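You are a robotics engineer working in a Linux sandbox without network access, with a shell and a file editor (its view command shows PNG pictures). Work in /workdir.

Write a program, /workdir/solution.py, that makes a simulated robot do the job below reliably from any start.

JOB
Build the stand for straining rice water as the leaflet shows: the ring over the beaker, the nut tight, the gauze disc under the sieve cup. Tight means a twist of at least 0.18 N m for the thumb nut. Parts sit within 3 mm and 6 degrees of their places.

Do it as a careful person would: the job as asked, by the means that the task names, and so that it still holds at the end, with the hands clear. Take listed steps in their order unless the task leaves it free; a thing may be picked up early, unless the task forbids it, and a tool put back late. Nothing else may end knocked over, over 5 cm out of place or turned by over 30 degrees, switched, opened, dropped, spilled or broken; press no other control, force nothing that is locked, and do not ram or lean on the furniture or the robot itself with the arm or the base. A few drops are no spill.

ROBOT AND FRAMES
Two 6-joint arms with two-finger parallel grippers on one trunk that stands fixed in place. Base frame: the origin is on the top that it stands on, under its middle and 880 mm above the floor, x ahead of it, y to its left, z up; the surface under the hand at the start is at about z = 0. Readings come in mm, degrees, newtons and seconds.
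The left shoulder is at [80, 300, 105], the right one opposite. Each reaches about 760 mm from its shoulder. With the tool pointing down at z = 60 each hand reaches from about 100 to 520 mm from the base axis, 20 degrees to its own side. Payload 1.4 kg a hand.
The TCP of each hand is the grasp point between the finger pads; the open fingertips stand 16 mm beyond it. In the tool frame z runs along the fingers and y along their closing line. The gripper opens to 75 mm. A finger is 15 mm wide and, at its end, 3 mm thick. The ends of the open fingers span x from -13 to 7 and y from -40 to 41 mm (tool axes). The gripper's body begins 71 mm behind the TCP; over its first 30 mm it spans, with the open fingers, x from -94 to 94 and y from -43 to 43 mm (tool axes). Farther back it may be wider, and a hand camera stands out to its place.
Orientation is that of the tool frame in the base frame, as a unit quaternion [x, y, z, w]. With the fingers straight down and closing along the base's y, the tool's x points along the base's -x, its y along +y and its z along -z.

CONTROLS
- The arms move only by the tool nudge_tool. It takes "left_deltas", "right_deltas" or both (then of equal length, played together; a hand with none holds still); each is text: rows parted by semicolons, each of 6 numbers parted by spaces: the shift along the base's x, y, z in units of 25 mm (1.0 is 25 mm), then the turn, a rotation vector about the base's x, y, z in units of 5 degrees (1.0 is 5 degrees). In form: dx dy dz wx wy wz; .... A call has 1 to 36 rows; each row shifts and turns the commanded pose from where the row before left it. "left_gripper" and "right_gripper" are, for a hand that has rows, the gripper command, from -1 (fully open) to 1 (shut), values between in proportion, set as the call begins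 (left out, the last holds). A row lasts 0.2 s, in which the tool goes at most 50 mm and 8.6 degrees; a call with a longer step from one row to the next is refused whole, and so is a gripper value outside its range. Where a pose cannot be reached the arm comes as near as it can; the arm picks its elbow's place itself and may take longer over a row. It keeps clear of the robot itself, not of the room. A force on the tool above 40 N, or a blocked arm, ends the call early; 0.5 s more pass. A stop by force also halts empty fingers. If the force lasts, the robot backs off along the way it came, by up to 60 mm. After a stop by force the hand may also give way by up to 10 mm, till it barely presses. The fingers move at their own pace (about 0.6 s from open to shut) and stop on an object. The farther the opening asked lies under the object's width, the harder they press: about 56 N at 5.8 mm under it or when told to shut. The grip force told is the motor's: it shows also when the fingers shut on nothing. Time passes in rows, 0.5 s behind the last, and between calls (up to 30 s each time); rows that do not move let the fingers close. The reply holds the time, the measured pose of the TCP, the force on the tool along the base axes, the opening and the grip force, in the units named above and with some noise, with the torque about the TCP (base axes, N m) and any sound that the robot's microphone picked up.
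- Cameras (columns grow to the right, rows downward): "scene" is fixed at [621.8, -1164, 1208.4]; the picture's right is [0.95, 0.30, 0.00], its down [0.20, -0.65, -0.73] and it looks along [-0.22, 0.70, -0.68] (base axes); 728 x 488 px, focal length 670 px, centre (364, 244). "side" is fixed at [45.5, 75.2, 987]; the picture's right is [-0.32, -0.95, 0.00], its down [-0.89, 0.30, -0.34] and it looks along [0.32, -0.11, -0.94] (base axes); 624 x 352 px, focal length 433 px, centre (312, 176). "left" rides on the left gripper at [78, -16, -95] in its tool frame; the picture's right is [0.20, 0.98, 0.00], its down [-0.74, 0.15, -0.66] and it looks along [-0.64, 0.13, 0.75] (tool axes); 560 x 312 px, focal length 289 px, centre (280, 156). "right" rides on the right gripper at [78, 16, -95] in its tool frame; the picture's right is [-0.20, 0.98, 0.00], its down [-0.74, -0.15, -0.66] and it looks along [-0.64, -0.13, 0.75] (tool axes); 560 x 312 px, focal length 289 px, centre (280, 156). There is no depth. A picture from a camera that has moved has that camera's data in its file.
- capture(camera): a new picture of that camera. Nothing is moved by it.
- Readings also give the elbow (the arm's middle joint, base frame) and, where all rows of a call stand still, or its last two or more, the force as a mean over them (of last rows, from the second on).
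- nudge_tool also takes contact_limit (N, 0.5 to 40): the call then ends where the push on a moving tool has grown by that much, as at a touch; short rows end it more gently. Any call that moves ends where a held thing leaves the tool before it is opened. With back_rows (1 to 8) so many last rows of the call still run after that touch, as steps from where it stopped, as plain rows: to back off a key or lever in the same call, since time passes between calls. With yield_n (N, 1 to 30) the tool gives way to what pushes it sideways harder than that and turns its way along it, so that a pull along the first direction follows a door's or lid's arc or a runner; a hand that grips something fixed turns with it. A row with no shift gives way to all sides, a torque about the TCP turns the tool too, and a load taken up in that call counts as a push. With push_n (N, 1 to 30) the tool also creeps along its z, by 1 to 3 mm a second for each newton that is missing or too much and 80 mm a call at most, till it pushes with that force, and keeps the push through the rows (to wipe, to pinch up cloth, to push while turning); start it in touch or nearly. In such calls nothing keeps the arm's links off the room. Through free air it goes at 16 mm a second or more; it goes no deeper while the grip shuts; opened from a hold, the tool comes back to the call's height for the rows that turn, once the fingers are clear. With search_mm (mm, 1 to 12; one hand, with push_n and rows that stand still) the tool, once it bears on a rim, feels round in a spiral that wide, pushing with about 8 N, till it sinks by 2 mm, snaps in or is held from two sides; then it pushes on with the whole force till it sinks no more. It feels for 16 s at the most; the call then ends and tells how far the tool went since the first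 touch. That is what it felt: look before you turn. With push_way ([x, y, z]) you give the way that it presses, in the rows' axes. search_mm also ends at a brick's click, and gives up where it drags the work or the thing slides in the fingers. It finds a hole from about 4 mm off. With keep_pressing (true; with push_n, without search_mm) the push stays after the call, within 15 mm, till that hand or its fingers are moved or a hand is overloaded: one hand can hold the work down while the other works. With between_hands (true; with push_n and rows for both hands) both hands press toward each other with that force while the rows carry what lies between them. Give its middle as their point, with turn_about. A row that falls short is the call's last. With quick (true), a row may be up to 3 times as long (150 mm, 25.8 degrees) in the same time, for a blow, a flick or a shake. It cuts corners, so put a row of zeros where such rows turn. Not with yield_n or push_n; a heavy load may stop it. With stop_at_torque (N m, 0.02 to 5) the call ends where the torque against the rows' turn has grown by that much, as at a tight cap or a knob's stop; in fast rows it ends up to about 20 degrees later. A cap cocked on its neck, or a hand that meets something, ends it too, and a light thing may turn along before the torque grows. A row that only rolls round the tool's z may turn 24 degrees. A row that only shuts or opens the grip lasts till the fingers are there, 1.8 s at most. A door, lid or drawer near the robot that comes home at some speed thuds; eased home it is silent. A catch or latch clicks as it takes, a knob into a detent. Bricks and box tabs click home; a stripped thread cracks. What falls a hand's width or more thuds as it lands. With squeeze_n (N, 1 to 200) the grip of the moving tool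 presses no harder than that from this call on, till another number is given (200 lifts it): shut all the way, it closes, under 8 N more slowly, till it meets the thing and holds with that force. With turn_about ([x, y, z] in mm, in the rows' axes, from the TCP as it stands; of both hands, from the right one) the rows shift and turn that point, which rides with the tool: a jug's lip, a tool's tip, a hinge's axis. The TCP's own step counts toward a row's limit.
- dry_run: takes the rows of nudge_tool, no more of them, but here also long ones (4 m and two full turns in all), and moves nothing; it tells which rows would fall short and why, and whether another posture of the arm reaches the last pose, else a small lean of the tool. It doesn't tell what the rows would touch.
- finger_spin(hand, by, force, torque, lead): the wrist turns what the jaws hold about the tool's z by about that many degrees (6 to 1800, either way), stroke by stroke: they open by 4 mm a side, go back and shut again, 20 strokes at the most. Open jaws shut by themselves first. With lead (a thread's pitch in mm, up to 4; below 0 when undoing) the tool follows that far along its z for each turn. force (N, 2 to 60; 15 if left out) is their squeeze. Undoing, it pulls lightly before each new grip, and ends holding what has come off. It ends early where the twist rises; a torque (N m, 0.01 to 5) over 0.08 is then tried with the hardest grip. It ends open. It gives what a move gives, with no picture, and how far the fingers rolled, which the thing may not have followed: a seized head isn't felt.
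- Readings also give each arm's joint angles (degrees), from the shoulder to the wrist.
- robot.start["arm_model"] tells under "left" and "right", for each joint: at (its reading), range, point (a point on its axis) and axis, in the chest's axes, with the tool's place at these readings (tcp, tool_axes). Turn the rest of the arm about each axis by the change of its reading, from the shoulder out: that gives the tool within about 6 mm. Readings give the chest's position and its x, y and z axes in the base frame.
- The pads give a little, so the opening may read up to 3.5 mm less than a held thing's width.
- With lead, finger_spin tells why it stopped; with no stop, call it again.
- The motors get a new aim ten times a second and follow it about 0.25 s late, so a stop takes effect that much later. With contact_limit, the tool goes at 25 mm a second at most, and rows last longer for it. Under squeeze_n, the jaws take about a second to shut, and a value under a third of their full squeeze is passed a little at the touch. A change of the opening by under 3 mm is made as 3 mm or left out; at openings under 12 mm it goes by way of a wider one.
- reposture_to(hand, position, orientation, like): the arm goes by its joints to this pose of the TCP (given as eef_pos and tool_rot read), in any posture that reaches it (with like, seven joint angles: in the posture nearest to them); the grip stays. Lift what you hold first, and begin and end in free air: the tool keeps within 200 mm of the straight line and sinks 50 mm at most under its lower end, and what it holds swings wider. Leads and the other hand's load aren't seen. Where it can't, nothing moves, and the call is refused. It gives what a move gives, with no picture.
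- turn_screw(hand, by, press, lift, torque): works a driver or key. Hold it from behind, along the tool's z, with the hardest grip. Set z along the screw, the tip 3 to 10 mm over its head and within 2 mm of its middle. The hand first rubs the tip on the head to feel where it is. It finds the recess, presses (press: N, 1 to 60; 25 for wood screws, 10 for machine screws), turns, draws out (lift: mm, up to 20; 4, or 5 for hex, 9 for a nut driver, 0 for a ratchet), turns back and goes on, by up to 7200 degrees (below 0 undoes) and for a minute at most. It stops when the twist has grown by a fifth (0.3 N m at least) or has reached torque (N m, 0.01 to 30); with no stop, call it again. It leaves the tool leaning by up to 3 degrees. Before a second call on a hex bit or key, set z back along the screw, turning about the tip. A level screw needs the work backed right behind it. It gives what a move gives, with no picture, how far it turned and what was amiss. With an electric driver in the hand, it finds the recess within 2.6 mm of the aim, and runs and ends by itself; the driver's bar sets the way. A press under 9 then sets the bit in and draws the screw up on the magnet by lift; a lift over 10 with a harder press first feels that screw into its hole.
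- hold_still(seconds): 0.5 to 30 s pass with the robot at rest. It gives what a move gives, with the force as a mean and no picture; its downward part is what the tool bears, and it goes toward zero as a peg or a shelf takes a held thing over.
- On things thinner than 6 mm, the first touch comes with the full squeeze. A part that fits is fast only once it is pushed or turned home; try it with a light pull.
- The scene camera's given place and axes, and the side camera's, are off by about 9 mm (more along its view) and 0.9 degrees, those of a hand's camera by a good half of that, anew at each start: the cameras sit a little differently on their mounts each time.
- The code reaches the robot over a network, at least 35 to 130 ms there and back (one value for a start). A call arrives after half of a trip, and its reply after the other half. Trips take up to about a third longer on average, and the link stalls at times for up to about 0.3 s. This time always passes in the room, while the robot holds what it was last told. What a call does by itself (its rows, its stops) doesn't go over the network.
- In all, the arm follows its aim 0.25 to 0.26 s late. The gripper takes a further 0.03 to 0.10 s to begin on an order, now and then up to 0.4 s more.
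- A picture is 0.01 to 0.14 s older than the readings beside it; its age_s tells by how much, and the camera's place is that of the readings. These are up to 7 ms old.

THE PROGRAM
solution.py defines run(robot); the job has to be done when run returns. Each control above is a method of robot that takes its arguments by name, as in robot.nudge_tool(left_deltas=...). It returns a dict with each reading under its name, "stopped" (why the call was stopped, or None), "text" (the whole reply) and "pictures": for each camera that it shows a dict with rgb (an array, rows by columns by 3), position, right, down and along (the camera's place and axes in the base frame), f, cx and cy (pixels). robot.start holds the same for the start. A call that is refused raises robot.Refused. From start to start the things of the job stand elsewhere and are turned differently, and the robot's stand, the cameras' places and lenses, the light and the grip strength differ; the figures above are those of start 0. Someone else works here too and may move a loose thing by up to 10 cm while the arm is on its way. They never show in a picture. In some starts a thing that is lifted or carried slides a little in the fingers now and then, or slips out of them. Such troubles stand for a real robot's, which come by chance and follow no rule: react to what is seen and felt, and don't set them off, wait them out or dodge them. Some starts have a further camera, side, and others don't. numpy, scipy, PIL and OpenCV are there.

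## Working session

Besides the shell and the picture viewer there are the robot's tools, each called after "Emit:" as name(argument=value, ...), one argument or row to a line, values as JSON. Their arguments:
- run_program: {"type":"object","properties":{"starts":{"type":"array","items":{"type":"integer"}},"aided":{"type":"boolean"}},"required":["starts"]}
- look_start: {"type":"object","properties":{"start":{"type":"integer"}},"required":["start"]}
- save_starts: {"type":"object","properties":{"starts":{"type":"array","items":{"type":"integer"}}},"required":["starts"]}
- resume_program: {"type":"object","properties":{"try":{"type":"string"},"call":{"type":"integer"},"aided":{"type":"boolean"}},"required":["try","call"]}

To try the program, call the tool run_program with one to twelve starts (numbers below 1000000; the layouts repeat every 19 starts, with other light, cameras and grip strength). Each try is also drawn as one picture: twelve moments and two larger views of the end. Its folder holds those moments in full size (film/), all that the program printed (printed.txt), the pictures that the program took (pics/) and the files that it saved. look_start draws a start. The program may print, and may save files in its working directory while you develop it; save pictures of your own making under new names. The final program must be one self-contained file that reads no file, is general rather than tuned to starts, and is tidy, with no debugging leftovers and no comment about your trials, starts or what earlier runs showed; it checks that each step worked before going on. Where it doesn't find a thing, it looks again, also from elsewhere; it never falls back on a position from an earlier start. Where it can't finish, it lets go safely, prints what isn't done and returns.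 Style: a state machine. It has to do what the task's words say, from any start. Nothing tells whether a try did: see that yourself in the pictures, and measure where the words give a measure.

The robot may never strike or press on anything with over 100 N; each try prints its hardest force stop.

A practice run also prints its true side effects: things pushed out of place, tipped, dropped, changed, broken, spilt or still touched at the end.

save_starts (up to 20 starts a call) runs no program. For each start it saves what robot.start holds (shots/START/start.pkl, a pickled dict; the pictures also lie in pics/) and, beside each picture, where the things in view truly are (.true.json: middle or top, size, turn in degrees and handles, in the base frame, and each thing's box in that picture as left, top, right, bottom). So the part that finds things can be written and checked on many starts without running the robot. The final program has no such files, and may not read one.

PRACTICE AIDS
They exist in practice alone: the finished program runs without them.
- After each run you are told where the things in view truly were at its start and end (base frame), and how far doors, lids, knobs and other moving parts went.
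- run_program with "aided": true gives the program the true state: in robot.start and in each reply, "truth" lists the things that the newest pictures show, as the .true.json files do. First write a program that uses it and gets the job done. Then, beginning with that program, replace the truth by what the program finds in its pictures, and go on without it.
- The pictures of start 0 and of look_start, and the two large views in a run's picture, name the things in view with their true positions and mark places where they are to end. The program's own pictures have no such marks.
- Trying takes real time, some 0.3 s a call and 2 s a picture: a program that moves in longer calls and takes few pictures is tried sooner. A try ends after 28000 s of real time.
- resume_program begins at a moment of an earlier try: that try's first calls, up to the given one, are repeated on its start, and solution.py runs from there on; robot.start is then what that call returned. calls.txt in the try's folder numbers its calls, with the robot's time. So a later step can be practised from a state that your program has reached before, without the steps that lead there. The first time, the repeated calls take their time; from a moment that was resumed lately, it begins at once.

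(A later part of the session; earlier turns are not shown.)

```bash
cd /workdir && wc -l src/* && cat src/00* src/10* src/20* 2>/dev/null
```

```text
  221 src/10_geometry.py
  179 src/20_things.py
  209 src/30_arm.py
  160 src/40_view.py
  228 src/45_eyes.py
  229 src/50_plan.py
  205 src/60_move.py
  297 src/70_job.py
 1728 total
"""Builds the stand for straining rice water.

Lengths are in mm, angles in degrees. All planning is done in the frame of the parts board. A Kalman filter
fits outline models to the hand cameras' pictures and so tracks the parts and the errors of the arms. A state
machine takes the parts in the leaflet's order, and checks each step before it goes on.
"""
import functools
import itertools
from dataclasses import dataclass, replace

import cv2
import numpy as np
from scipy.spatial.transform import Rotation

RAD = np.pi / 180
HANDS = ('left', 'right')
OTHER = {'left': 'right', 'right': 'left'}
X, Y, Z = np.eye(3)


class Setback(Exception):
    """A step did not work; the state machine decides how to go on."""


class Resistance(Setback):
    """A turn ended early because the twist against it rose."""


# ---------------------------------------------------------------------------------------------------- geometry

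def norm(v):
    return np.linalg.norm(v, axis=-1)


def unit(v):
    return v / np.maximum(norm(v), 1e-12)[..., None]


def ramp(value, zero, one):
    return np.clip((value - zero) / (one - zero), 0, 1)


def skew(v):
    return np.cross(np.eye(3), np.asarray(v)[..., None, :])


def turn(w):
    """Rotation matrices of rotation vectors."""
    w = np.asarray(w, float)
    angle, K = norm(w)[..., None, None] * RAD, skew(unit(w))
    return np.eye(3) + np.sin(angle) * K + (1 - np.cos(angle)) * (K @ K)


def rotvec(R):
    """Rotation vectors of rotation matrices."""
    v = np.stack([R[..., 2, 1] - R[..., 1, 2], R[..., 0, 2] - R[..., 2, 0], R[..., 1, 0] - R[..., 0, 1]], -1)
    cosine = R[..., 0, 0] + R[..., 1, 1] + R[..., 2, 2] - 1
    return unit(v) * np.arctan2(norm(v), cosine)[..., None] / RAD


def pose(p=(0, 0, 0), R=np.eye(3)):
    p, R = np.asarray(p, float), np.asarray(R, float)
    T = np.zeros(np.broadcast_shapes(p.shape[:-1], R.shape[:-2]) + (4, 4))
    T[..., :3, :3], T[..., :3, 3], T[..., 3, 3] = R, p, 1
    return T


def yawed(angle, p=(0, 0, 0)):
    return pose(p, turn(np.multiply.outer(angle, Z)))


def origin(T):
    return T[..., :3, 3]


def axes(T):
    return T[..., :3, :3]


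def inverse(T):
    R = np.swapaxes(axes(T), -1, -2)
    return pose(-(R @ origin(T)[..., None])[..., 0], R)


def place(T, points):
    """Carries one point or a list of points by each of the poses T."""
    points = np.asarray(points, float)
    if points.ndim == 1:
        return axes(T) @ points + origin(T)
    return points @ np.swapaxes(axes(T), -1, -2) + origin(T)[..., None, :]


def moved(T, step):
    """Shifts T and turns it about its own origin, both along the outer axes."""
    return pose(origin(T) + step[..., :3], turn(step[..., 3:]) @ axes(T))


def gap(A, B):
    """The step that moves A to B."""
    return np.concatenate([origin(B) - origin(A), rotvec(axes(B) @ np.swapaxes(axes(A), -1, -2))], -1)


def between(A, B, count):
    """Poses on the straight way from A to B, without A."""
    return moved(A, np.outer(np.arange(1, count + 1) / count, gap(A, B)))


def tilt(T):
    return np.arccos(np.clip(T[..., 2, 2], -1, 1)) / RAD


def heading(T):
    return np.arctan2(T[..., 1, 0] - T[..., 0, 1], T[..., 0, 0] + T[..., 1, 1]) / RAD


def bearing(tool):
    """The way that a tool leans, or would lean, seen from above."""
    return np.arctan2(-tool[..., 0, 1], tool[..., 1, 1]) / RAD


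def wrap(angle, period=360):
    return (angle + period / 2) % period - period / 2


def aim(yaw, pitch):
    """Tool axes with the fingers pointing down, leaning by pitch toward the bearing yaw."""
    return turn(np.multiply.outer(yaw, Z)) @ turn(np.multiply.outer(pitch, -Y)) @ np.diag([-1., 1., -1.])


def grid(*ranges):
    return np.array(list(itertools.product(*ranges)), float)


def circle(radius, z, count=16, at=(0, 0)):
    a = (np.arange(count) + .5) * 2 * np.pi / count
    return np.c_[at[0] + radius * np.cos(a), at[1] + radius * np.sin(a), np.full(count, z)]


def lathe(profile, at=(0, 0), sides=48):
    """Solid of (radius, z) pairs; with four sides it is square, and the radius is half its width."""
    scale = np.sqrt(2) if sides == 4 else 1.001
    return np.array([circle(r * scale, z, sides, at) for r, z in profile])


def loft(outlines):
    """Closed solid through counterclockwise outlines of rising z."""
    rings = np.array(outlines, float)
    ends = np.repeat(rings[[0, -1]].mean(1, keepdims=True), rings.shape[1], 1)
    return np.concatenate([ends[:1], rings, ends[1:]])


def slab(*levels):
    """Solid through rectangles (x0, x1, y0, y1, z)."""
    return loft([[(x1, y1, z), (x0, y1, z), (x0, y0, z), (x1, y0, z)] for x0, x1, y0, y1, z in levels])


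def box(x0, x1, y0, y1, z0, z1):
    return slab((x0, x1, y0, y1, z0), (x0, x1, y0, y1, z1))


class Mesh:
    """Quad mesh that gives a thing's outline in a picture and tells what it hides."""

    def __init__(self, *solids):
        corners, quads, edges = [], [], []
        for solid in solids:
            rows, sides = solid.shape[:2]
            v = sum(map(len, corners)) + np.arange(rows * sides).reshape(rows, sides)
            q = sum(map(len, quads)) + np.arange((rows - 1) * sides).reshape(rows - 1, sides)
            w = np.roll(v, -1, 1)
            corners.append(solid.reshape(-1, 3))
            quads.append(np.stack([v[:-1], w[:-1], w[1:], v[1:]], -1).reshape(-1, 4))
            edges.append(np.stack([v[1:-1], w[1:-1], q[:-1], q[1:]], -1).reshape(-1, 4))
            edges.append(np.stack([v[:-1], v[1:], q, np.roll(q, 1, 1)], -1).reshape(-1, 4))
        self.corners, self.quads, self.edges = np.vstack(corners), np.vstack(quads), np.vstack(edges)
        c = self.corners[self.quads]
        cross = np.cross(c[:, 2] - c[:, 0], c[:, 3] - c[:, 1])
        self.normals, self.middles = unit(cross), c.mean(1)
        self.sharp = (self.normals[self.edges[:, 2]] * self.normals[self.edges[:, 3]]).sum(1) < .88
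        self.centre = (self.corners.min(0) + self.corners.max(0)) / 2
        self.radius = norm(self.corners - self.centre).max()
        rng = np.random.default_rng(0)
        picked = rng.choice(len(c), 96, p=norm(cross) / norm(cross).sum())
        self.samples = (c[picked] * rng.dirichlet(np.ones(4) / 2, 96)[..., None]).sum(1)

    def outline(self, eye):
        """Ends of the silhouette and crease edges seen from eye, and which of them are silhouettes."""
        front = ((eye - self.middles) * self.normals).sum(1) > 0
        a, b = front[self.edges[:, 2]], front[self.edges[:, 3]]
        use = (a != b) | (a & b & self.sharp)
        ends = np.where(a[use, None], self.edges[use, :2], self.edges[use, 1::-1])
        return self.corners[ends[:, 0]], self.corners[ends[:, 1]], (a != b)[use]


@dataclass
class Block:
    """Box for collision checks."""
    low: tuple
    high: tuple

    def distance(self, points):
        d = np.maximum(np.subtract(self.low, points), points - self.high)
        return norm(np.maximum(d, 0)) + np.minimum(d.max(-1), 0)


@dataclass
class Tube:
    """Upright tube for collision checks; solid where the inner radius is negative."""
    radii: tuple
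    heights: tuple
    at: tuple = (0, 0)

    def distance(self, points):
        r, z = np.hypot(points[..., 0] - self.at[0], points[..., 1] - self.at[1]), points[..., 2]
        a = np.maximum(self.radii[0] - r, r - self.radii[1])
        b = np.maximum(self.heights[0] - z, z - self.heights[1])
        return np.hypot(np.maximum(a, 0), np.maximum(b, 0)) + np.minimum(np.maximum(a, b), 0)


def rod(radius, z0, z1, at=(0, 0)):
    return Tube((-radius, radius), (z0, z1), at)


# ------------------------------------------------------------------------------------------------------ things

BOARD_HALF, BOARD_TOP, BOARD_COLOUR = (150, 210), 12, np.array([.87, 1, 1.11])
UPRIGHT, ON_SIDE, INVERTED = turn([0, 0, 0]), turn([0, 90, 0]), turn([0, 180, 0])
BEARINGS = np.arange(0, 360, 15)


@dataclass(eq=False)
class Grip:
    """A family of ways to hold a part, in the part's frame."""
    point: tuple            # between the pads; turns with the bearing about the part's axis
    bite: float             # how far the fingertips reach beyond that point
    width: float
    opening: float
    bearings: object
    pitches: object

    def hold(self, yaw, pitch):
        return pose(place(yawed(yaw), self.point), aim(yaw, pitch)) @ pose((.5, 0, self.bite - FINGERTIP))


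@dataclass
class Thing:
    mesh: Mesh
    colour: str
    bulk: list              # solids for collision checks
    home: object = None     # where the board holds it
    lines: object = None    # printed lines (starts, ends) by which a clear thing is seen


@dataclass
class Part(Thing):
    base: str = ''          # the thing that it is put on
    seat: tuple = ()        # its place on that thing
    headings: object = ()   # the ways that it may be turned there; none for a round part
    key: float = 0          # the level of the part that meets the guide of its place
    entry: float = 0        # height over its place at which it does so
    stages: tuple = ()      # heights over its place at which it is lined up; it comes in at the first
    draw: float = 25        # how far it is lifted straight from where it lies
    slack: float = 1        # sideways error that its guide takes up with ease
    push: float = 5         # N
    squeeze: float = 30     # N
    grips: tuple = ()
    rests: tuple = ()       # (axes, height of its origin) of the ways it can lie on a flat top


def hoops(*rings):
    starts = [circle(radius, z, 48) for radius, z in rings]
    return np.vstack(starts), np.vstack([np.roll(ring, -1, 0) for ring in starts])


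FIXTURES = {
    'board': Thing(Mesh(box(-150, 150, -210, 210, 0, 12)), 'slate', [Block((-150, -210, 0), (150, 210, 12))], pose()),
    'foot': Thing(
        Mesh(slab((-45, 45, -75, 75, 0), (-45, 45, -75, 75, 12.6), (-43.6, 43.6, -73.6, 73.6, 14)),
             lathe([(19, 14), (18, 14), (18, 56), (13.4, 56), (11.4, 53), (11.4, 14)], (0, 46), 4),
             lathe([(34, 14), (33, 14), (33, 22), (28.75, 22), (26.75, 19), (26.75, 14), (26, 14)], (0, -28))),
        'crimson', [Block((-45, -75, 0), (45, 75, 14)), Block((-18, 28, 0), (18, 64, 56)), rod(33, 0, 22, (0, -28))],
        pose((20, 0, 12))),
    'holder': Thing(Mesh(lathe([(20, 0), (20, 22), (12, 22), (12, 0)], sides=4)), 'wood',
                    [Block((-20, -20, 0), (20, 20, 22))], pose((118, 40, 12))),
    'tripod': Thing(Mesh(lathe([(31, 47), (39, 47), (39, 58), (31, 58), (31, 47)])), 'wood',
                    [rod(40, 0, 58)], pose((105, 155, 12))),
    'peg': Thing(Mesh(lathe([(0, 0), (2.5, 0), (2.5, 7), (0, 7)], sides=12)), 'wood', [rod(4, 0, 7)],
                 pose((118, -45, 12))),
    'bars': Thing(Mesh(box(-11, 11, 38, 46, 0, 8), box(-37, 37, -42, -34, 0, 8)), 'wood',
                  [Block((-11, 38, 0), (11, 46, 8)), Block((-37, -42, 0), (37, -34, 8))], pose((-100, 0, 12))),
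}

# Room kept free for what stands round the board: the top itself, low things left and right, a shelf, the leaflet.
SURROUNDINGS = [
    (Block((-999, -999, -99), (999, 999, 0)), pose()),
    (Block((-230, -520, 0), (200, -300, 95)), pose()),
    (Block((-50, -520, 0), (200, -226, 95)), pose()),
    (Block((-190, 208, 0), (0, 440, 24)), pose()),
    (Block((-150, 390, 215), (300, 700, 700)), pose()),
    (Block((0, -500, 0), (200, 500, 320)), pose((176, 0, 0), turn(28 * Y))),
]

PARTS = {
    'post': Part(
        Mesh(lathe([(0, 0), (11, 0), (11, 127), (6.75, 127), (6.75, 144), (5.5, 146), (0, 146)], sides=4),
             lathe([(2.8, 146), (2.8, 158), (0, 158)], sides=16)),
        'brown', [Block((-11, -11, 0), (11, 11, 127)), rod(8, 127, 146), rod(3, 146, 158)], pose((118, 40, 12)),
        base='foot', seat=(0, 46, 14), headings=range(0, 360, 90), entry=42, stages=(66, 48),
        draw=40, slack=1, push=8, squeeze=45,
        grips=(Grip((0, 0, 100), 16, 22, 56, range(0, 360, 90), range(10, 70, 5)),),
        rests=((UPRIGHT, 0), (ON_SIDE, 11))),
    'beaker': Part(
        Mesh(lathe([(0, 0), (25.7, 0), (28.5, 85), (27.3, 85), (24.5, 3), (0, 3)])), 'line', [rod(28.5, 0, 85)],
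        lines=hoops((26.25, 16.25), (26.75, 32.25), (27.25, 48.25), (27.75, 64.25)),
        base='foot', seat=(0, -28, 14), entry=8, stages=(32, 14), draw=30, slack=1.2, push=3, squeeze=15,
        grips=(Grip((0, 0, 62), 13, 55, 75, BEARINGS, range(10, 95, 5)),),
        rests=((UPRIGHT, 0), (turn([0, 88.1, 0]), 25.7))),
    'ring': Part(
        Mesh(lathe([(7, 0), (14, 0), (14, 20), (7, 20), (7, 0)], sides=4), box(-9, 9, -37.5, -13.5, 0, 10),
             lathe([(30.7, 0), (39, 0), (39, 10), (32.7, 10), (30.7, 8), (30.7, 0)], (0, -74))),
        'pale', [Block((-14, -14, 0), (14, 14, 20)), Block((-9, -40, 0), (9, 0, 10)),
                 Tube((30.7, 39), (0, 10), (0, -74))], pose((-100, 49.5, 20)),
        base='post', seat=(0, 0, 127), headings=(0,), entry=19, stages=(50, 38, 24),
        draw=30, slack=.6, push=6, squeeze=50,
        grips=(Grip((0, 0, 17.5), 4, 28, 48, (0, 180), range(0, 60, 5)),
               Grip((0, 0, 11), 8, 28, 50, (90, 270), range(0, 60, 5))),
        rests=((UPRIGHT, 0),)),
    'nut': Part(
        Mesh(lathe([(3, 0), (9.7, 0), (9.7, 4), (13, 4), (13.8, 5), (13.8, 15), (13, 16), (3, 16), (3, 0)])),
        'gold', [rod(14, 0, 16)],
        base='post', seat=(0, 0, 147), entry=11, stages=(32, 16), slack=.5, push=3, squeeze=30,
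        grips=(Grip((0, 0, 11), 5, 28, 48, BEARINGS, range(0, 95, 5)),),
        rests=((UPRIGHT, 0), (ON_SIDE, 14))),
    'cone': Part(
        Mesh(lathe([(0, 0), (5, 0), (6, 18), (30, 48), (30, 56), (38.8, 56), (38.8, 92), (37, 92), (37, 58.5),
                    (31, 58.5), (29, 50), (0, 20)])),
        'green', [Tube((37, 38.8), (56, 92)), rod(38.8, 56, 58.5), rod(30, 36, 56), rod(14, 0, 36)],
        pose((105, 155, 14)),
        base='ring', seat=(0, -74, -46), key=48, entry=8, stages=(72, 30, 14),
        draw=70, slack=1.2, push=3, squeeze=25,
        grips=tuple(Grip((0, side * 37.7, 84), 9, 2, 26, BEARINGS, range(10, 65, 5)) for side in (1, -1)),
        rests=((INVERTED, 92),)),
    'disc': Part(
        Mesh(lathe([(0, 0), (34.4, 0), (34.4, 4.7), (28.8, 4.7), (28.8, 1), (6, 1), (6, 18), (0, 18)])),
        'pale', [rod(34.4, 0, 4.5), rod(6, 0, 18)],
        base='cone', seat=(0, 0, 58.5), entry=33.5, stages=(54, 39), slack=1.2, push=1.5, squeeze=25,
        grips=(Grip((0, 0, 13.5), 5, 12, 30, BEARINGS, range(0, 50, 5)),),
        rests=((UPRIGHT, 0),)),
    'cup': Part(
        Mesh(lathe([(0, 0), (33, 0), (36, 4), (36, 12), (41.3, 12), (41.3, 34), (38.8, 34), (38.8, 14.25),
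                    (31.5, 14.25), (31.5, 2), (0, 2)]),
             loft([[(85.5, 5.4, z), (76, 10.5, z), (40, 10.5, z), (40, -10.5, z), (76, -10.5, z), (85.5, -5.4, z)]
                   for z in (25.5, 30.8)])),
        'yellow', [Tube((38.8, 41.3), (12, 34)), rod(38, 0, 14.3), Block((40, -10.5, 25), (85.5, 10.5, 31))],
        base='cone', seat=(0, 0, 80), headings=(-90,), entry=12, stages=(34, 17),
        slack=1, push=4, squeeze=35,
        grips=tuple(Grip((0, side * 39.9, 27), 8, 2.5, 26, BEARINGS, range(0, 65, 5)) for side in (1, -1)),
        rests=((UPRIGHT, 0),)),
    'lid': Part(
        Mesh(lathe([(0, 0), (35, 0), (38, 3), (38, 7), (43, 7), (43, 10.7), (7.9, 12.7), (7.9, 31), (0, 31)])),
        'brown', [rod(43, 0, 12.7), rod(7.9, 0, 31)],
        base='cup', seat=(0, 0, 27), entry=7, stages=(28, 12), slack=1, push=4, squeeze=30,
        grips=(Grip((0, 0, 24), 8, 16, 40, BEARINGS, range(0, 65, 5)),),
        rests=((UPRIGHT, 0),)),
}
THINGS = {**FIXTURES, **PARTS}


def over_board(points, margin=0):
    return (abs(points[..., :2]) < np.add(BOARD_HALF, margin)).all(-1)


# ----------------------------------------------------------------------------------------------------- gripper

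FINGERTIP = 16
# sections of a finger: z, least and greatest x, inner and outer y from the pad
FINGER = np.array([(-63, -83, 7, 4.3, 24.3), (-53, -67, 7.2, 3.6, 22.6), (-12.7, -27, 7, 0, 6.4),
                   (FINGERTIP, -5, 4.7, 0, 3.2)])
ROLL_AXIS = -43.5
PALM = Mesh(box(-92, 4, -44, 44, -86, -64), lathe([(0, -190), (30, -190), (30, -86), (0, -86)], (ROLL_AXIS, 0), 12))
# spheres (x, y, z, radius) round the gripper's body and the camera with its bracket
PALM_BALLS = np.array([(x, y, -82, 24) for x in (-78, -44, -10) for y in (-30, 0, 30)]
                      + [(ROLL_AXIS, 0, z, 42) for z in (-115, -145, -175)]
                      + [(10, 0, -120, 28), (45, 0, -115, 30), (84, 0, -104, 40)], float)


@functools.lru_cache(None)
def finger_mesh(opening):
    half = opening / 2
    return Mesh(slab(*[(x0, x1, half + y0, half + y1, z) for z, x0, x1, y0, y1 in FINGER]),
                slab(*[(x0, x1, -half - y1, -half - y0, z) for z, x0, x1, y0, y1 in FINGER]))


def finger_points(*openings):
    points = []
    for opening, z in itertools.product(openings, (-63, -48, -34, -22, -12, -3, 4, 10, FINGERTIP)):
        x0, x1, y0, y1 = (np.interp(z, FINGER[:, 0], FINGER[:, i]) for i in range(1, 5))
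        points += [(x, side * (opening / 2 + y), z) for side in (1, -1)
                   for x, y in ((x0, y0), (x1, y0), (x0, y1), (x1, y1), ((x0 + x1) / 2, y1))]
    return np.array(points)
```

```bash
cd /workdir && cat src/30* src/60*
```

```text
# -------------------------------------------------------------------------------------------------------- arms

# how far a command leads a joint that slides down or up its range, and what each degree of the shoulder's lean adds
FRICTION = np.array([(.7, 1.15, 1.3, 1.45, 1, 1.05), (.55, 1.1, .9, 1.15, .8, .85)])
LOADING = np.array([0, .018, .004, 0, 0, 0])
STIFFNESS = np.array([80, 80, 80, 10, 10, 10]) * RAD      # N m a degree
PLAY, PLAY_WIDTH = np.array([.2, .03, .03, .05, .18, .1]), np.array([.22, 1, 1, 1, .7, .8])
WIDEST = 75


class Chain:
    """Kinematics of an arm in the base frame, for one posture or many."""

    def __init__(self, model, chest):
        self.live = [i for i, (low, high) in enumerate(model['range']) if high > low]
        self.zero = np.array(model['at'])[self.live]
        self.low, self.high = np.array(model['range'])[self.live].T
        self.points = place(chest, np.array(model['point'])[self.live])
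        self.axes = unit(np.array(model['axis'])[self.live]) @ axes(chest).T
        self.end = chest @ pose(model['tcp'], Rotation.from_matrix(np.transpose(model['tool_axes'])).as_matrix())

    def links(self, joints):
        R = turn(self.axes * (joints - self.zero)[..., None])
        links = pose(self.points - (R @ self.points[..., None])[..., 0], R)
        for i in range(1, 6):
            links[..., i, :, :] = links[..., i - 1, :, :] @ links[..., i, :, :]
        return links

    def tool(self, joints):
        return self.links(joints)[..., -1, :, :] @ self.end

    def jacobian(self, joints, point=None):
        """The tool's pose, and the shift of a point on it and its turn for one degree of each joint."""
        links = self.links(joints)
        tool = links[..., -1, :, :] @ self.end
        spins = (axes(links) @ self.axes[..., None])[..., 0]
        pivots = (axes(links) @ self.points[..., None])[..., 0] + origin(links)
        levers = (origin(tool) if point is None else point)[..., None, :] - pivots
        return tool, np.swapaxes(np.concatenate([np.cross(spins, levers) * RAD, spins], -1), -1, -2)

    def solve(self, goals, start=None):
        """Joint angles for tool poses, and by how many degrees they keep within the joints' limits."""
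        joints = np.broadcast_to(self.zero if start is None else start, goals.shape[:-2] + (6,)).copy()
        weights = np.array([1, 1, 1, 3, 3, 3.])
        for _ in range(30):
            tool, J = self.jacobian(joints)
            miss, J = gap(tool, goals) * weights, J * weights[:, None]
            if abs(miss).max() < .01:
                break
            Jt = np.swapaxes(J, -1, -2)
            step = np.linalg.solve(Jt @ J + .02 * np.eye(6), Jt @ miss[..., None])[..., 0]
            step *= 25 / np.maximum(abs(step).max(-1, keepdims=True), 25)
            joints = np.clip(joints + step, self.low - 30, self.high + 30)
        margin = np.minimum(joints - self.low, self.high - joints).min(-1)
        return joints, np.where(norm(miss) < .5, margin, -99)


class Arm:
    """The readings of an arm and what it was last told."""

    def __init__(self, hand, start):
        self.hand = hand
        chest = pose(start['chest position'], Rotation.from_matrix(np.transpose(start['chest axes'])).as_matrix())
        self.chain = Chain(start['arm_model'][hand], chest)
        self.read(start)
        self.command, self.opening = self.reading.copy(), self.width
        self.way = np.zeros(6)
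        self.sliding, self.sticking = np.ones((2, 6)), np.full((2, 6), 1.3)

    def read(self, reply):
        """Takes the joint angles from the reply, refined by its more exact tool pose."""
        hand = self.hand
        self.pose = pose(reply[hand + '_eef_pos'], Rotation.from_quat(reply[hand + '_tool_rot']).as_matrix())
        angles = np.array(reply[hand + '_joint angles'])[self.chain.live]
        tool, J = self.chain.jacobian(angles)
        weights = 1 / np.array([.15, .15, .15, .07, .07, .07])
        J, miss = J * weights[:, None], gap(tool, self.pose) * weights
        self.reading = angles + np.linalg.solve(J.T @ J + np.eye(6) / .11 ** 2, J.T @ miss)
        self.width = reply[hand + '_gripper_width']
        self.wrench = np.r_[reply[hand + '_force'], reply[hand + '_wrist_torque']]

    def preload(self):
        """The side of its backlash that each motor bears on, from -1 to 1."""
        return np.tanh((self.command - self.reading) / PLAY_WIDTH)

    def lead(self, factors=1, joints=None):
        """The friction of each joint along its present way, times the factors that were learnt for that way."""
        leads = (FRICTION + LOADING * (self.reading if joints is None else joints)[1]) * factors
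        return self.way * np.where(self.way > 0, leads[1], leads[0])

    def rows(self, commands):
        """The joint commands as rows for nudge_tool, each with the command that it ends on."""
        rows, last = [], self.command
        for command in np.clip(commands, self.chain.low + .5, self.chain.high - .5):
            step = gap(*self.chain.tool(np.array([last, command])))
            count = int(max(norm(step[:3]) / 45, norm(step[3:]) / 7.8)) + 1
            joints = np.linspace(last, command, count + 1)
            tools = self.chain.tool(joints)
            for step, end in zip(gap(tools[:-1], tools[1:]) / [25, 25, 25, 5, 5, 5], joints[1:]):
                rows.append((' '.join(f'{value:.5f}' for value in step), end))
            last = command
        return rows


# ------------------------------------------------------------------------------------------------------ belief

class Belief:
    """Gaussian estimate of the robot's place, the arms' and cameras' errors and the parts' poses.

    Each variable has six numbers. A pose comes with its sensitivity: its twist for a change of the variables.
    The pose of a held part is kept relative to the tool.
    """
    SLACK = np.array([.1, .15, .18, .25, .18, .12])

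    def __init__(self, arms, start):
        self.arms = arms
        names = ['base', *itertools.product(HANDS, ('offset', 'slack', 'play', 'mount')), *PARTS]
        self.slots = {name: slice(6 * i, 6 * i + 6) for i, name in enumerate(names)}
        self.size = 6 * len(names)
        self.values, self.covariance, self.holders = {}, np.zeros((self.size, self.size)), {}
        self.seen_at = {hand: arm.reading for hand, arm in arms.items()}
        for hand, arm in arms.items():
            self.reset((hand, 'offset'), np.zeros(6), [1, 1, 1.5, 2.5, 2.5, 2.5])
            self.reset((hand, 'slack'), np.zeros(6), self.SLACK)
            self.reset((hand, 'play'), PLAY.copy(), [.1, .06, .08, .15, .12, .1])
            mount = inverse(arm.pose) @ View(start['pictures'][hand]).pose
            self.reset((hand, 'mount'), mount, [4, 4, 5, .5, .5, .5])

    def __contains__(self, name):
        return name in self.values or name in FIXTURES

    def reset(self, name, value, spread):
        slot = self.slots[name]
        self.values[name], self.covariance[slot], self.covariance[:, slot] = value, 0, 0
        self.widen(name, spread)

    def widen(self, name, spread):
        self.covariance[self.slots[name], self.slots[name]] += np.diag(np.square(spread))

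    def forget(self, name):
        self.reset(name, None, np.zeros(6))
        del self.values[name]
        self.holders.pop(name, None)

    def shift(self, step):
        for name, value in self.values.items():
            part = step[self.slots[name]]
            self.values[name] = moved(value, part) if value.ndim == 2 else value + part

    def save(self):
        return dict(self.values), self.covariance.copy()

    def restore(self, saved):
        self.values, self.covariance = dict(saved[0]), saved[1].copy()

    def drift(self, hand):
        """Lets the posture-bound share of an arm's error fade and renew as far as the arm has moved."""
        travel = abs(self.arms[hand].reading - self.seen_at[hand])
        self.seen_at[hand] = self.arms[hand].reading
        keep, slot = np.exp(-(travel + travel.max()) / 120), self.slots[hand, 'slack']
        self.values[hand, 'slack'] = self.values[hand, 'slack'] * keep
        self.covariance[slot] *= keep[:, None]
        self.covariance[:, slot] *= keep
        self.widen((hand, 'slack'), self.SLACK * np.sqrt(1 - keep ** 2) + .05 * ramp(travel, 0, .3))

    def bias(self, hand):
        return self.values[hand, 'offset'] + self.values[hand, 'slack']

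    def joints(self, hand):
        arm = self.arms[hand]
        return arm.reading + self.bias(hand) - self.values[hand, 'play'] * arm.preload()

    def link(self, name, parent=None):
        outer, sensitivity = parent or (np.eye(4), np.zeros((6, self.size)))
        T, own = outer @ self.values[name], np.zeros((6, self.size))
        R = axes(outer)
        own[:, self.slots[name]] = np.block([[R, skew(origin(T)) @ R * RAD], [np.zeros((3, 3)), R * RAD]])
        return T, sensitivity + own

    def tool(self, hand):
        arm, (base, sensitivity) = self.arms[hand], self.link('base')
        tool, J = arm.chain.jacobian(self.joints(hand), origin(inverse(base)))
        J = np.vstack([axes(base) @ J[:3], axes(base) @ J[3:] * RAD])
        for kind, factor in (('offset', 1), ('slack', 1), ('play', -arm.preload())):
            sensitivity[:, self.slots[hand, kind]] = J * factor
        return base @ tool, sensitivity

    def camera(self, hand):
        return self.link((hand, 'mount'), self.tool(hand))

    def body(self, name):
        if name in FIXTURES:
            return FIXTURES[name].home, np.zeros((6, self.size))
        if name in HANDS:
            return self.tool(name)
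        return self.link(name, self.tool(self.holders[name]) if name in self.holders else None)

    def pose(self, name):
        return self.body(name)[0]

    def attach(self, name, hand):
        self.reset(name, inverse(self.pose(hand)) @ self.pose(name), [1.5, 1, 1.5, 2, 2, 2])
        self.holders[name] = hand

    def detach(self, name):
        self.reset(name, self.pose(name), [1.5, 1.5, 1.5, 2, 2, 2])
        del self.holders[name]


# ------------------------------------------------------------------------------------------------------ motion

def eased(count):
    """Shares of a way that start and end gently."""
    return (1 - np.cos(np.arange(1, count + 1) / count * np.pi)) / 2


class Mover:
    """Moves the arms in joint space, leading each joint by its friction."""
    SUBSETS = np.array(list(itertools.product((0, 1), repeat=6)))[1:]
    SCATTER = np.array([.08, .2, .3, .12, .08, .15])        # of the smallest step of each joint
    REST = np.array([.55, .1, .05, .3, .55, .55])           # share of the lead that keeps a joint still

    def __init__(self, robot, arms, belief, planner):
        self.robot, self.arms, self.belief, self.planner = robot, arms, belief, planner

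    def read(self, reply):
        for arm in self.arms.values():
            arm.read(reply)

    def anchor(self, hand, T=None):
        """Sets the commanded pose anew, in the base frame; by default to where the tool is."""
        arm = self.arms[hand]
        T = arm.pose if T is None else T
        self.read(self.robot.reposture_to(hand=hand, position=origin(T).tolist(),
                                          orientation=Rotation.from_matrix(axes(T)).as_quat().tolist()))
        arm.command = arm.chain.solve(T, arm.reading)[0]
        arm.way = np.sign(arm.command - arm.reading)

    def send(self, hand, commands, **options):
        arm = self.arms[hand]
        rows = arm.rows(commands)
        for first in range(0, len(rows), 36):
            texts, ends = zip(*rows[first:first + 36])
            reply = self.robot.nudge_tool(**{hand + '_deltas': '; '.join(texts)}, **options)
            arm.command = ends[-1]
            self.read(reply)
            if reply['stopped'] or 'out of reach' in reply['text']:
                self.anchor(hand)
                if 'stop_at_torque' in options and 'torque' in (reply['stopped'] or ''):
                    raise Resistance
                raise Setback(f'the {hand} arm stopped: {reply["stopped"] or "out of reach"}')

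    def holding_still(self, hand, share=REST):
        arm = self.arms[hand]
        return self.belief.joints(hand) - self.belief.bias(hand) + share * arm.lead(arm.sliding)

    def jaws(self, hand, opening, squeeze=None):
        """Opens the fingers so far, or shuts them with that squeeze, with the arm's joints at rest."""
        options = {hand + '_gripper': float(1 - 2 * opening / WIDEST)}
        if squeeze:
            options['squeeze_n'] = squeeze
        if abs(self.holding_still(hand) - self.arms[hand].command).max() > 1:
            self.send(hand, [self.holding_still(hand)] * 2)
        self.send(hand, [self.arms[hand].command], **options)

    def effort(self, hand, joints, point, forces):
        """How far the commands must lead the joints for forces at a point of the tool."""
        base, chain = self.belief.values['base'], self.arms[hand].chain
        J = axes(base) @ chain.jacobian(joints, place(chain.tool(joints), point))[1][:3]
        return forces @ J / RAD / 1000 / STIFFNESS

    def follow(self, hand, path, free=True, force=0, **options):
        """Goes along true postures; in free air it learns the joints' friction from where they end."""
        arm, bias = self.arms[hand], self.belief.bias(hand)
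        anchor = turning = self.belief.joints(hand)
        commands = []
        for i, joints in enumerate(path):
            ahead = path[min(i + 1, len(path) - 1)] - anchor
            way = np.where(abs(ahead) > .12, np.sign(ahead), arm.way)
            turning, arm.way = np.where(way != arm.way, anchor, turning), way
            starting = (abs(anchor - turning) < .3) & (abs(path[-1] - turning) > .3) & (i < len(path) - 1)
            anchor = np.where((joints - anchor) * way > 0, joints, anchor)
            lead = arm.lead(np.where(starting, arm.sticking, arm.sliding), joints)
            lead *= np.where(abs(path - turning).max(0) > .12, 1, self.REST)
            commands.append(anchor - bias + lead + self.effort(hand, joints, (0, 0, 0), -force * Z))
        self.send(hand, commands, **options)
        lags = arm.command + bias - self.belief.joints(hand)
        if free and abs(lags).max() > 5:
            self.anchor(hand)
            raise Setback(f'the {hand} arm is held up')
        for j in np.flatnonzero(free & (abs(anchor - turning) > 1.5)):
            side = int(arm.way[j] > 0)
            arm.sliding[side, j] += .2 * (np.clip(lags[j] / arm.lead()[j], .4, 1.8) - arm.sliding[side, j])

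    def travel(self, hand, goal, pace=24):
        """Goes to a posture by a free way, at about that many mm a row."""
        corners = self.planner.route(hand, goal)
        lengths = np.r_[0, np.cumsum(norm(np.diff(corners, axis=0) * [6, 6, 5, 4, 4, 4]))]
        marks = eased(int(lengths[-1] / pace) + 3) * lengths[-1]
        self.follow(hand, np.array([np.interp(marks, lengths, column) for column in corners.T]).T)

    def reach(self, hand, goal, pace=24):
        joints, margin = self.planner.solve(hand, goal)
        if margin < 1:
            raise Setback(f'out of the {hand} arm\'s reach')
        self.travel(hand, joints, pace)

    def glide(self, hand, poses, **options):
        path, margins = self.planner.solve(hand, poses, self.belief.joints(hand))
        if margins.min() < min(margins[0], 0) - 1:
            raise Setback(f'out of the {hand} arm\'s reach')
        self.follow(hand, path, **options)

    def line(self, hand, goal, pace=6, free=True):
        """Moves the tool straight to a pose."""
        tool = self.belief.pose(hand)
        step = gap(tool, goal)
        shares = eased(int(max(norm(step[:3]), 3 * norm(step[3:])) / pace) + 3)
        self.glide(hand, moved(tool, np.outer(shares, step)), free=free)

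    def swing(self, hand, centre, angle, goal=None, pace=8, **options):
        """Turns the tool about the upright through a point, blending into the goal if there is one."""
        shares = eased(int(abs(angle) / pace) + 2)
        turns = yawed(angle * shares, centre) @ pose(-centre)
        tool = self.belief.pose(hand)
        step = np.zeros(6) if goal is None else gap(tool, inverse(turns[-1]) @ goal)
        self.glide(hand, turns @ moved(tool, np.outer(shares, step)), **options)

    def twist(self, hand, centre, torque):
        """Winds up the joints against a fast thing, clockwise from above; gives the twist that the motors tell."""
        arm = self.arms[hand]
        J = self.jacobian(hand, place(inverse(self.belief.pose(hand)), centre))
        turning = np.linalg.solve(J, np.r_[0, 0, 0, -Z])
        arm.way = np.sign(turning)
        start = self.holding_still(hand, ramp(abs(turning), 0, .2))
        self.send(hand, start - np.outer([.5, 1, 1, 1], torque * J[5] / STIFFNESS))
        return arm.wrench[5]

    def jacobian(self, hand, key):
        """Shift of a point of the tool, and the tool's turn, for one degree of each joint."""
        base, chain, joints = self.belief.values['base'], self.arms[hand].chain, self.belief.joints(hand)
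        J = chain.jacobian(joints, place(chain.tool(joints), key))[1]
        return np.vstack([axes(base) @ J[:3], axes(base) @ J[3:]])

    def miss(self, hand, goal, key):
        """The step that brings a point of the tool, and the tool's axes, to where they are at the goal."""
        tool = self.belief.pose(hand)
        return np.r_[place(goal, key) - place(tool, key), gap(tool, goal)[3:]]

    def trim(self, hand, goal, key, weights, rounds=8):
        """Steps the fewest joints till each weighted miss is under 1; key is the tool's point that counts."""
        arm = self.arms[hand]
        for _ in range(rounds):
            before, miss = self.belief.joints(hand), weights @ self.miss(hand, goal, key)
            if abs(miss).max() < 1:
                return True
            J = weights @ self.jacobian(hand, key) * self.SUBSETS[:, None]
            Jt = np.swapaxes(J, 1, 2)
            steps = np.linalg.solve(Jt @ J + .1 * np.eye(6), (Jt @ miss)[..., None])[..., 0]
            scatter = (norm(Jt) * (self.SCATTER + .2 * np.minimum(abs(steps), 1))) ** 2
            step = steps[np.argmin(norm((J @ steps[..., None])[..., 0] - miss) ** 2 + .5 * scatter.sum(1))]
            active, large = abs(step) > .02, abs(step) > .7
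            arm.way = np.where(active, np.sign(step), arm.way)
            rest, slide = self.holding_still(hand), self.holding_still(hand, 1) + step
            kick = self.holding_still(hand, 0) + arm.lead(arm.sticking) + np.where(large, step, 2 * step)
            commands = [np.where(large, kick, rest), np.where(large, slide, np.where(active, kick, rest)),
                        np.where(large, slide, rest + step)]
            self.send(hand, commands + [rest + step] * int(large.any()))
            short = (before + step - self.belief.joints(hand)) * arm.way
            for j in np.flatnonzero(active & (~large | (short > .7 * abs(step)))):
                change = np.clip(short[j], -.4, .25) + .12 * (short[j] > .7 * abs(step[j]))
                side = int(arm.way[j] > 0)
                arm.sticking[side, j] = np.clip(arm.sticking[side, j] + change / abs(arm.lead()[j]), .6, 2.4)
        return abs(weights @ self.miss(hand, goal, key)).max() < 1

    def arc(self, hand, key):
        """How a point of the tool moves for each mm that the shoulder joint alone lowers it."""
        shift = self.jacobian(hand, key)[:3, 1]
        return shift / -shift[2]

    def dip(self, hand, key, depth, force):
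        """Lowers the tool by the shoulder joint alone, so that the other joints' friction keeps its way exact.

        Tells whether it got that deep before the push rose to the force.
        """
        arm = self.arms[hand]
        end = self.belief.joints(hand)[1] - depth / self.jacobian(hand, key)[2, 1]
        arm.way[1] = 1
        lead = arm.lead(arm.sliding)[1]
        most = 1.35 * lead + self.effort(hand, self.belief.joints(hand), key, -force * Z)[1]
        command = self.holding_still(hand)
        command[1] = self.holding_still(hand, .8)[1]
        for _ in range(12):
            left, here = end - self.belief.joints(hand)[1], self.holding_still(hand, 0)[1]
            if left < .1 or command[1] - here > most:
                break
            step = np.eye(6)[1] * np.clip(here + lead + left - command[1], .25, .7)
            self.send(hand, [command + step / 2, command + step])
            command = command + step
        return end - self.belief.joints(hand)[1] < .2

    def press(self, hand, key, force, wiggle=0):
        """Pushes a point of the tool straight down for a moment, if asked with a sideways force that circles."""
        arm = self.arms[hand]
        forces = np.outer([.35, .7, 1, 1], -force * Z)
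        if wiggle:
            forces = np.vstack([forces, np.tile(circle(wiggle, -force, 6), (2, 1)), forces[-1]])
        sinking = np.linalg.lstsq(self.jacobian(hand, key), np.r_[-Z, 0, 0, 0], rcond=None)[0]
        arm.way = np.sign(sinking)
        start = self.holding_still(hand, ramp(abs(sinking), 0, .05))
        self.send(hand, start + self.effort(hand, self.belief.joints(hand), key, forces))
        self.send(hand, [self.holding_still(hand, .3)] * 2)
```

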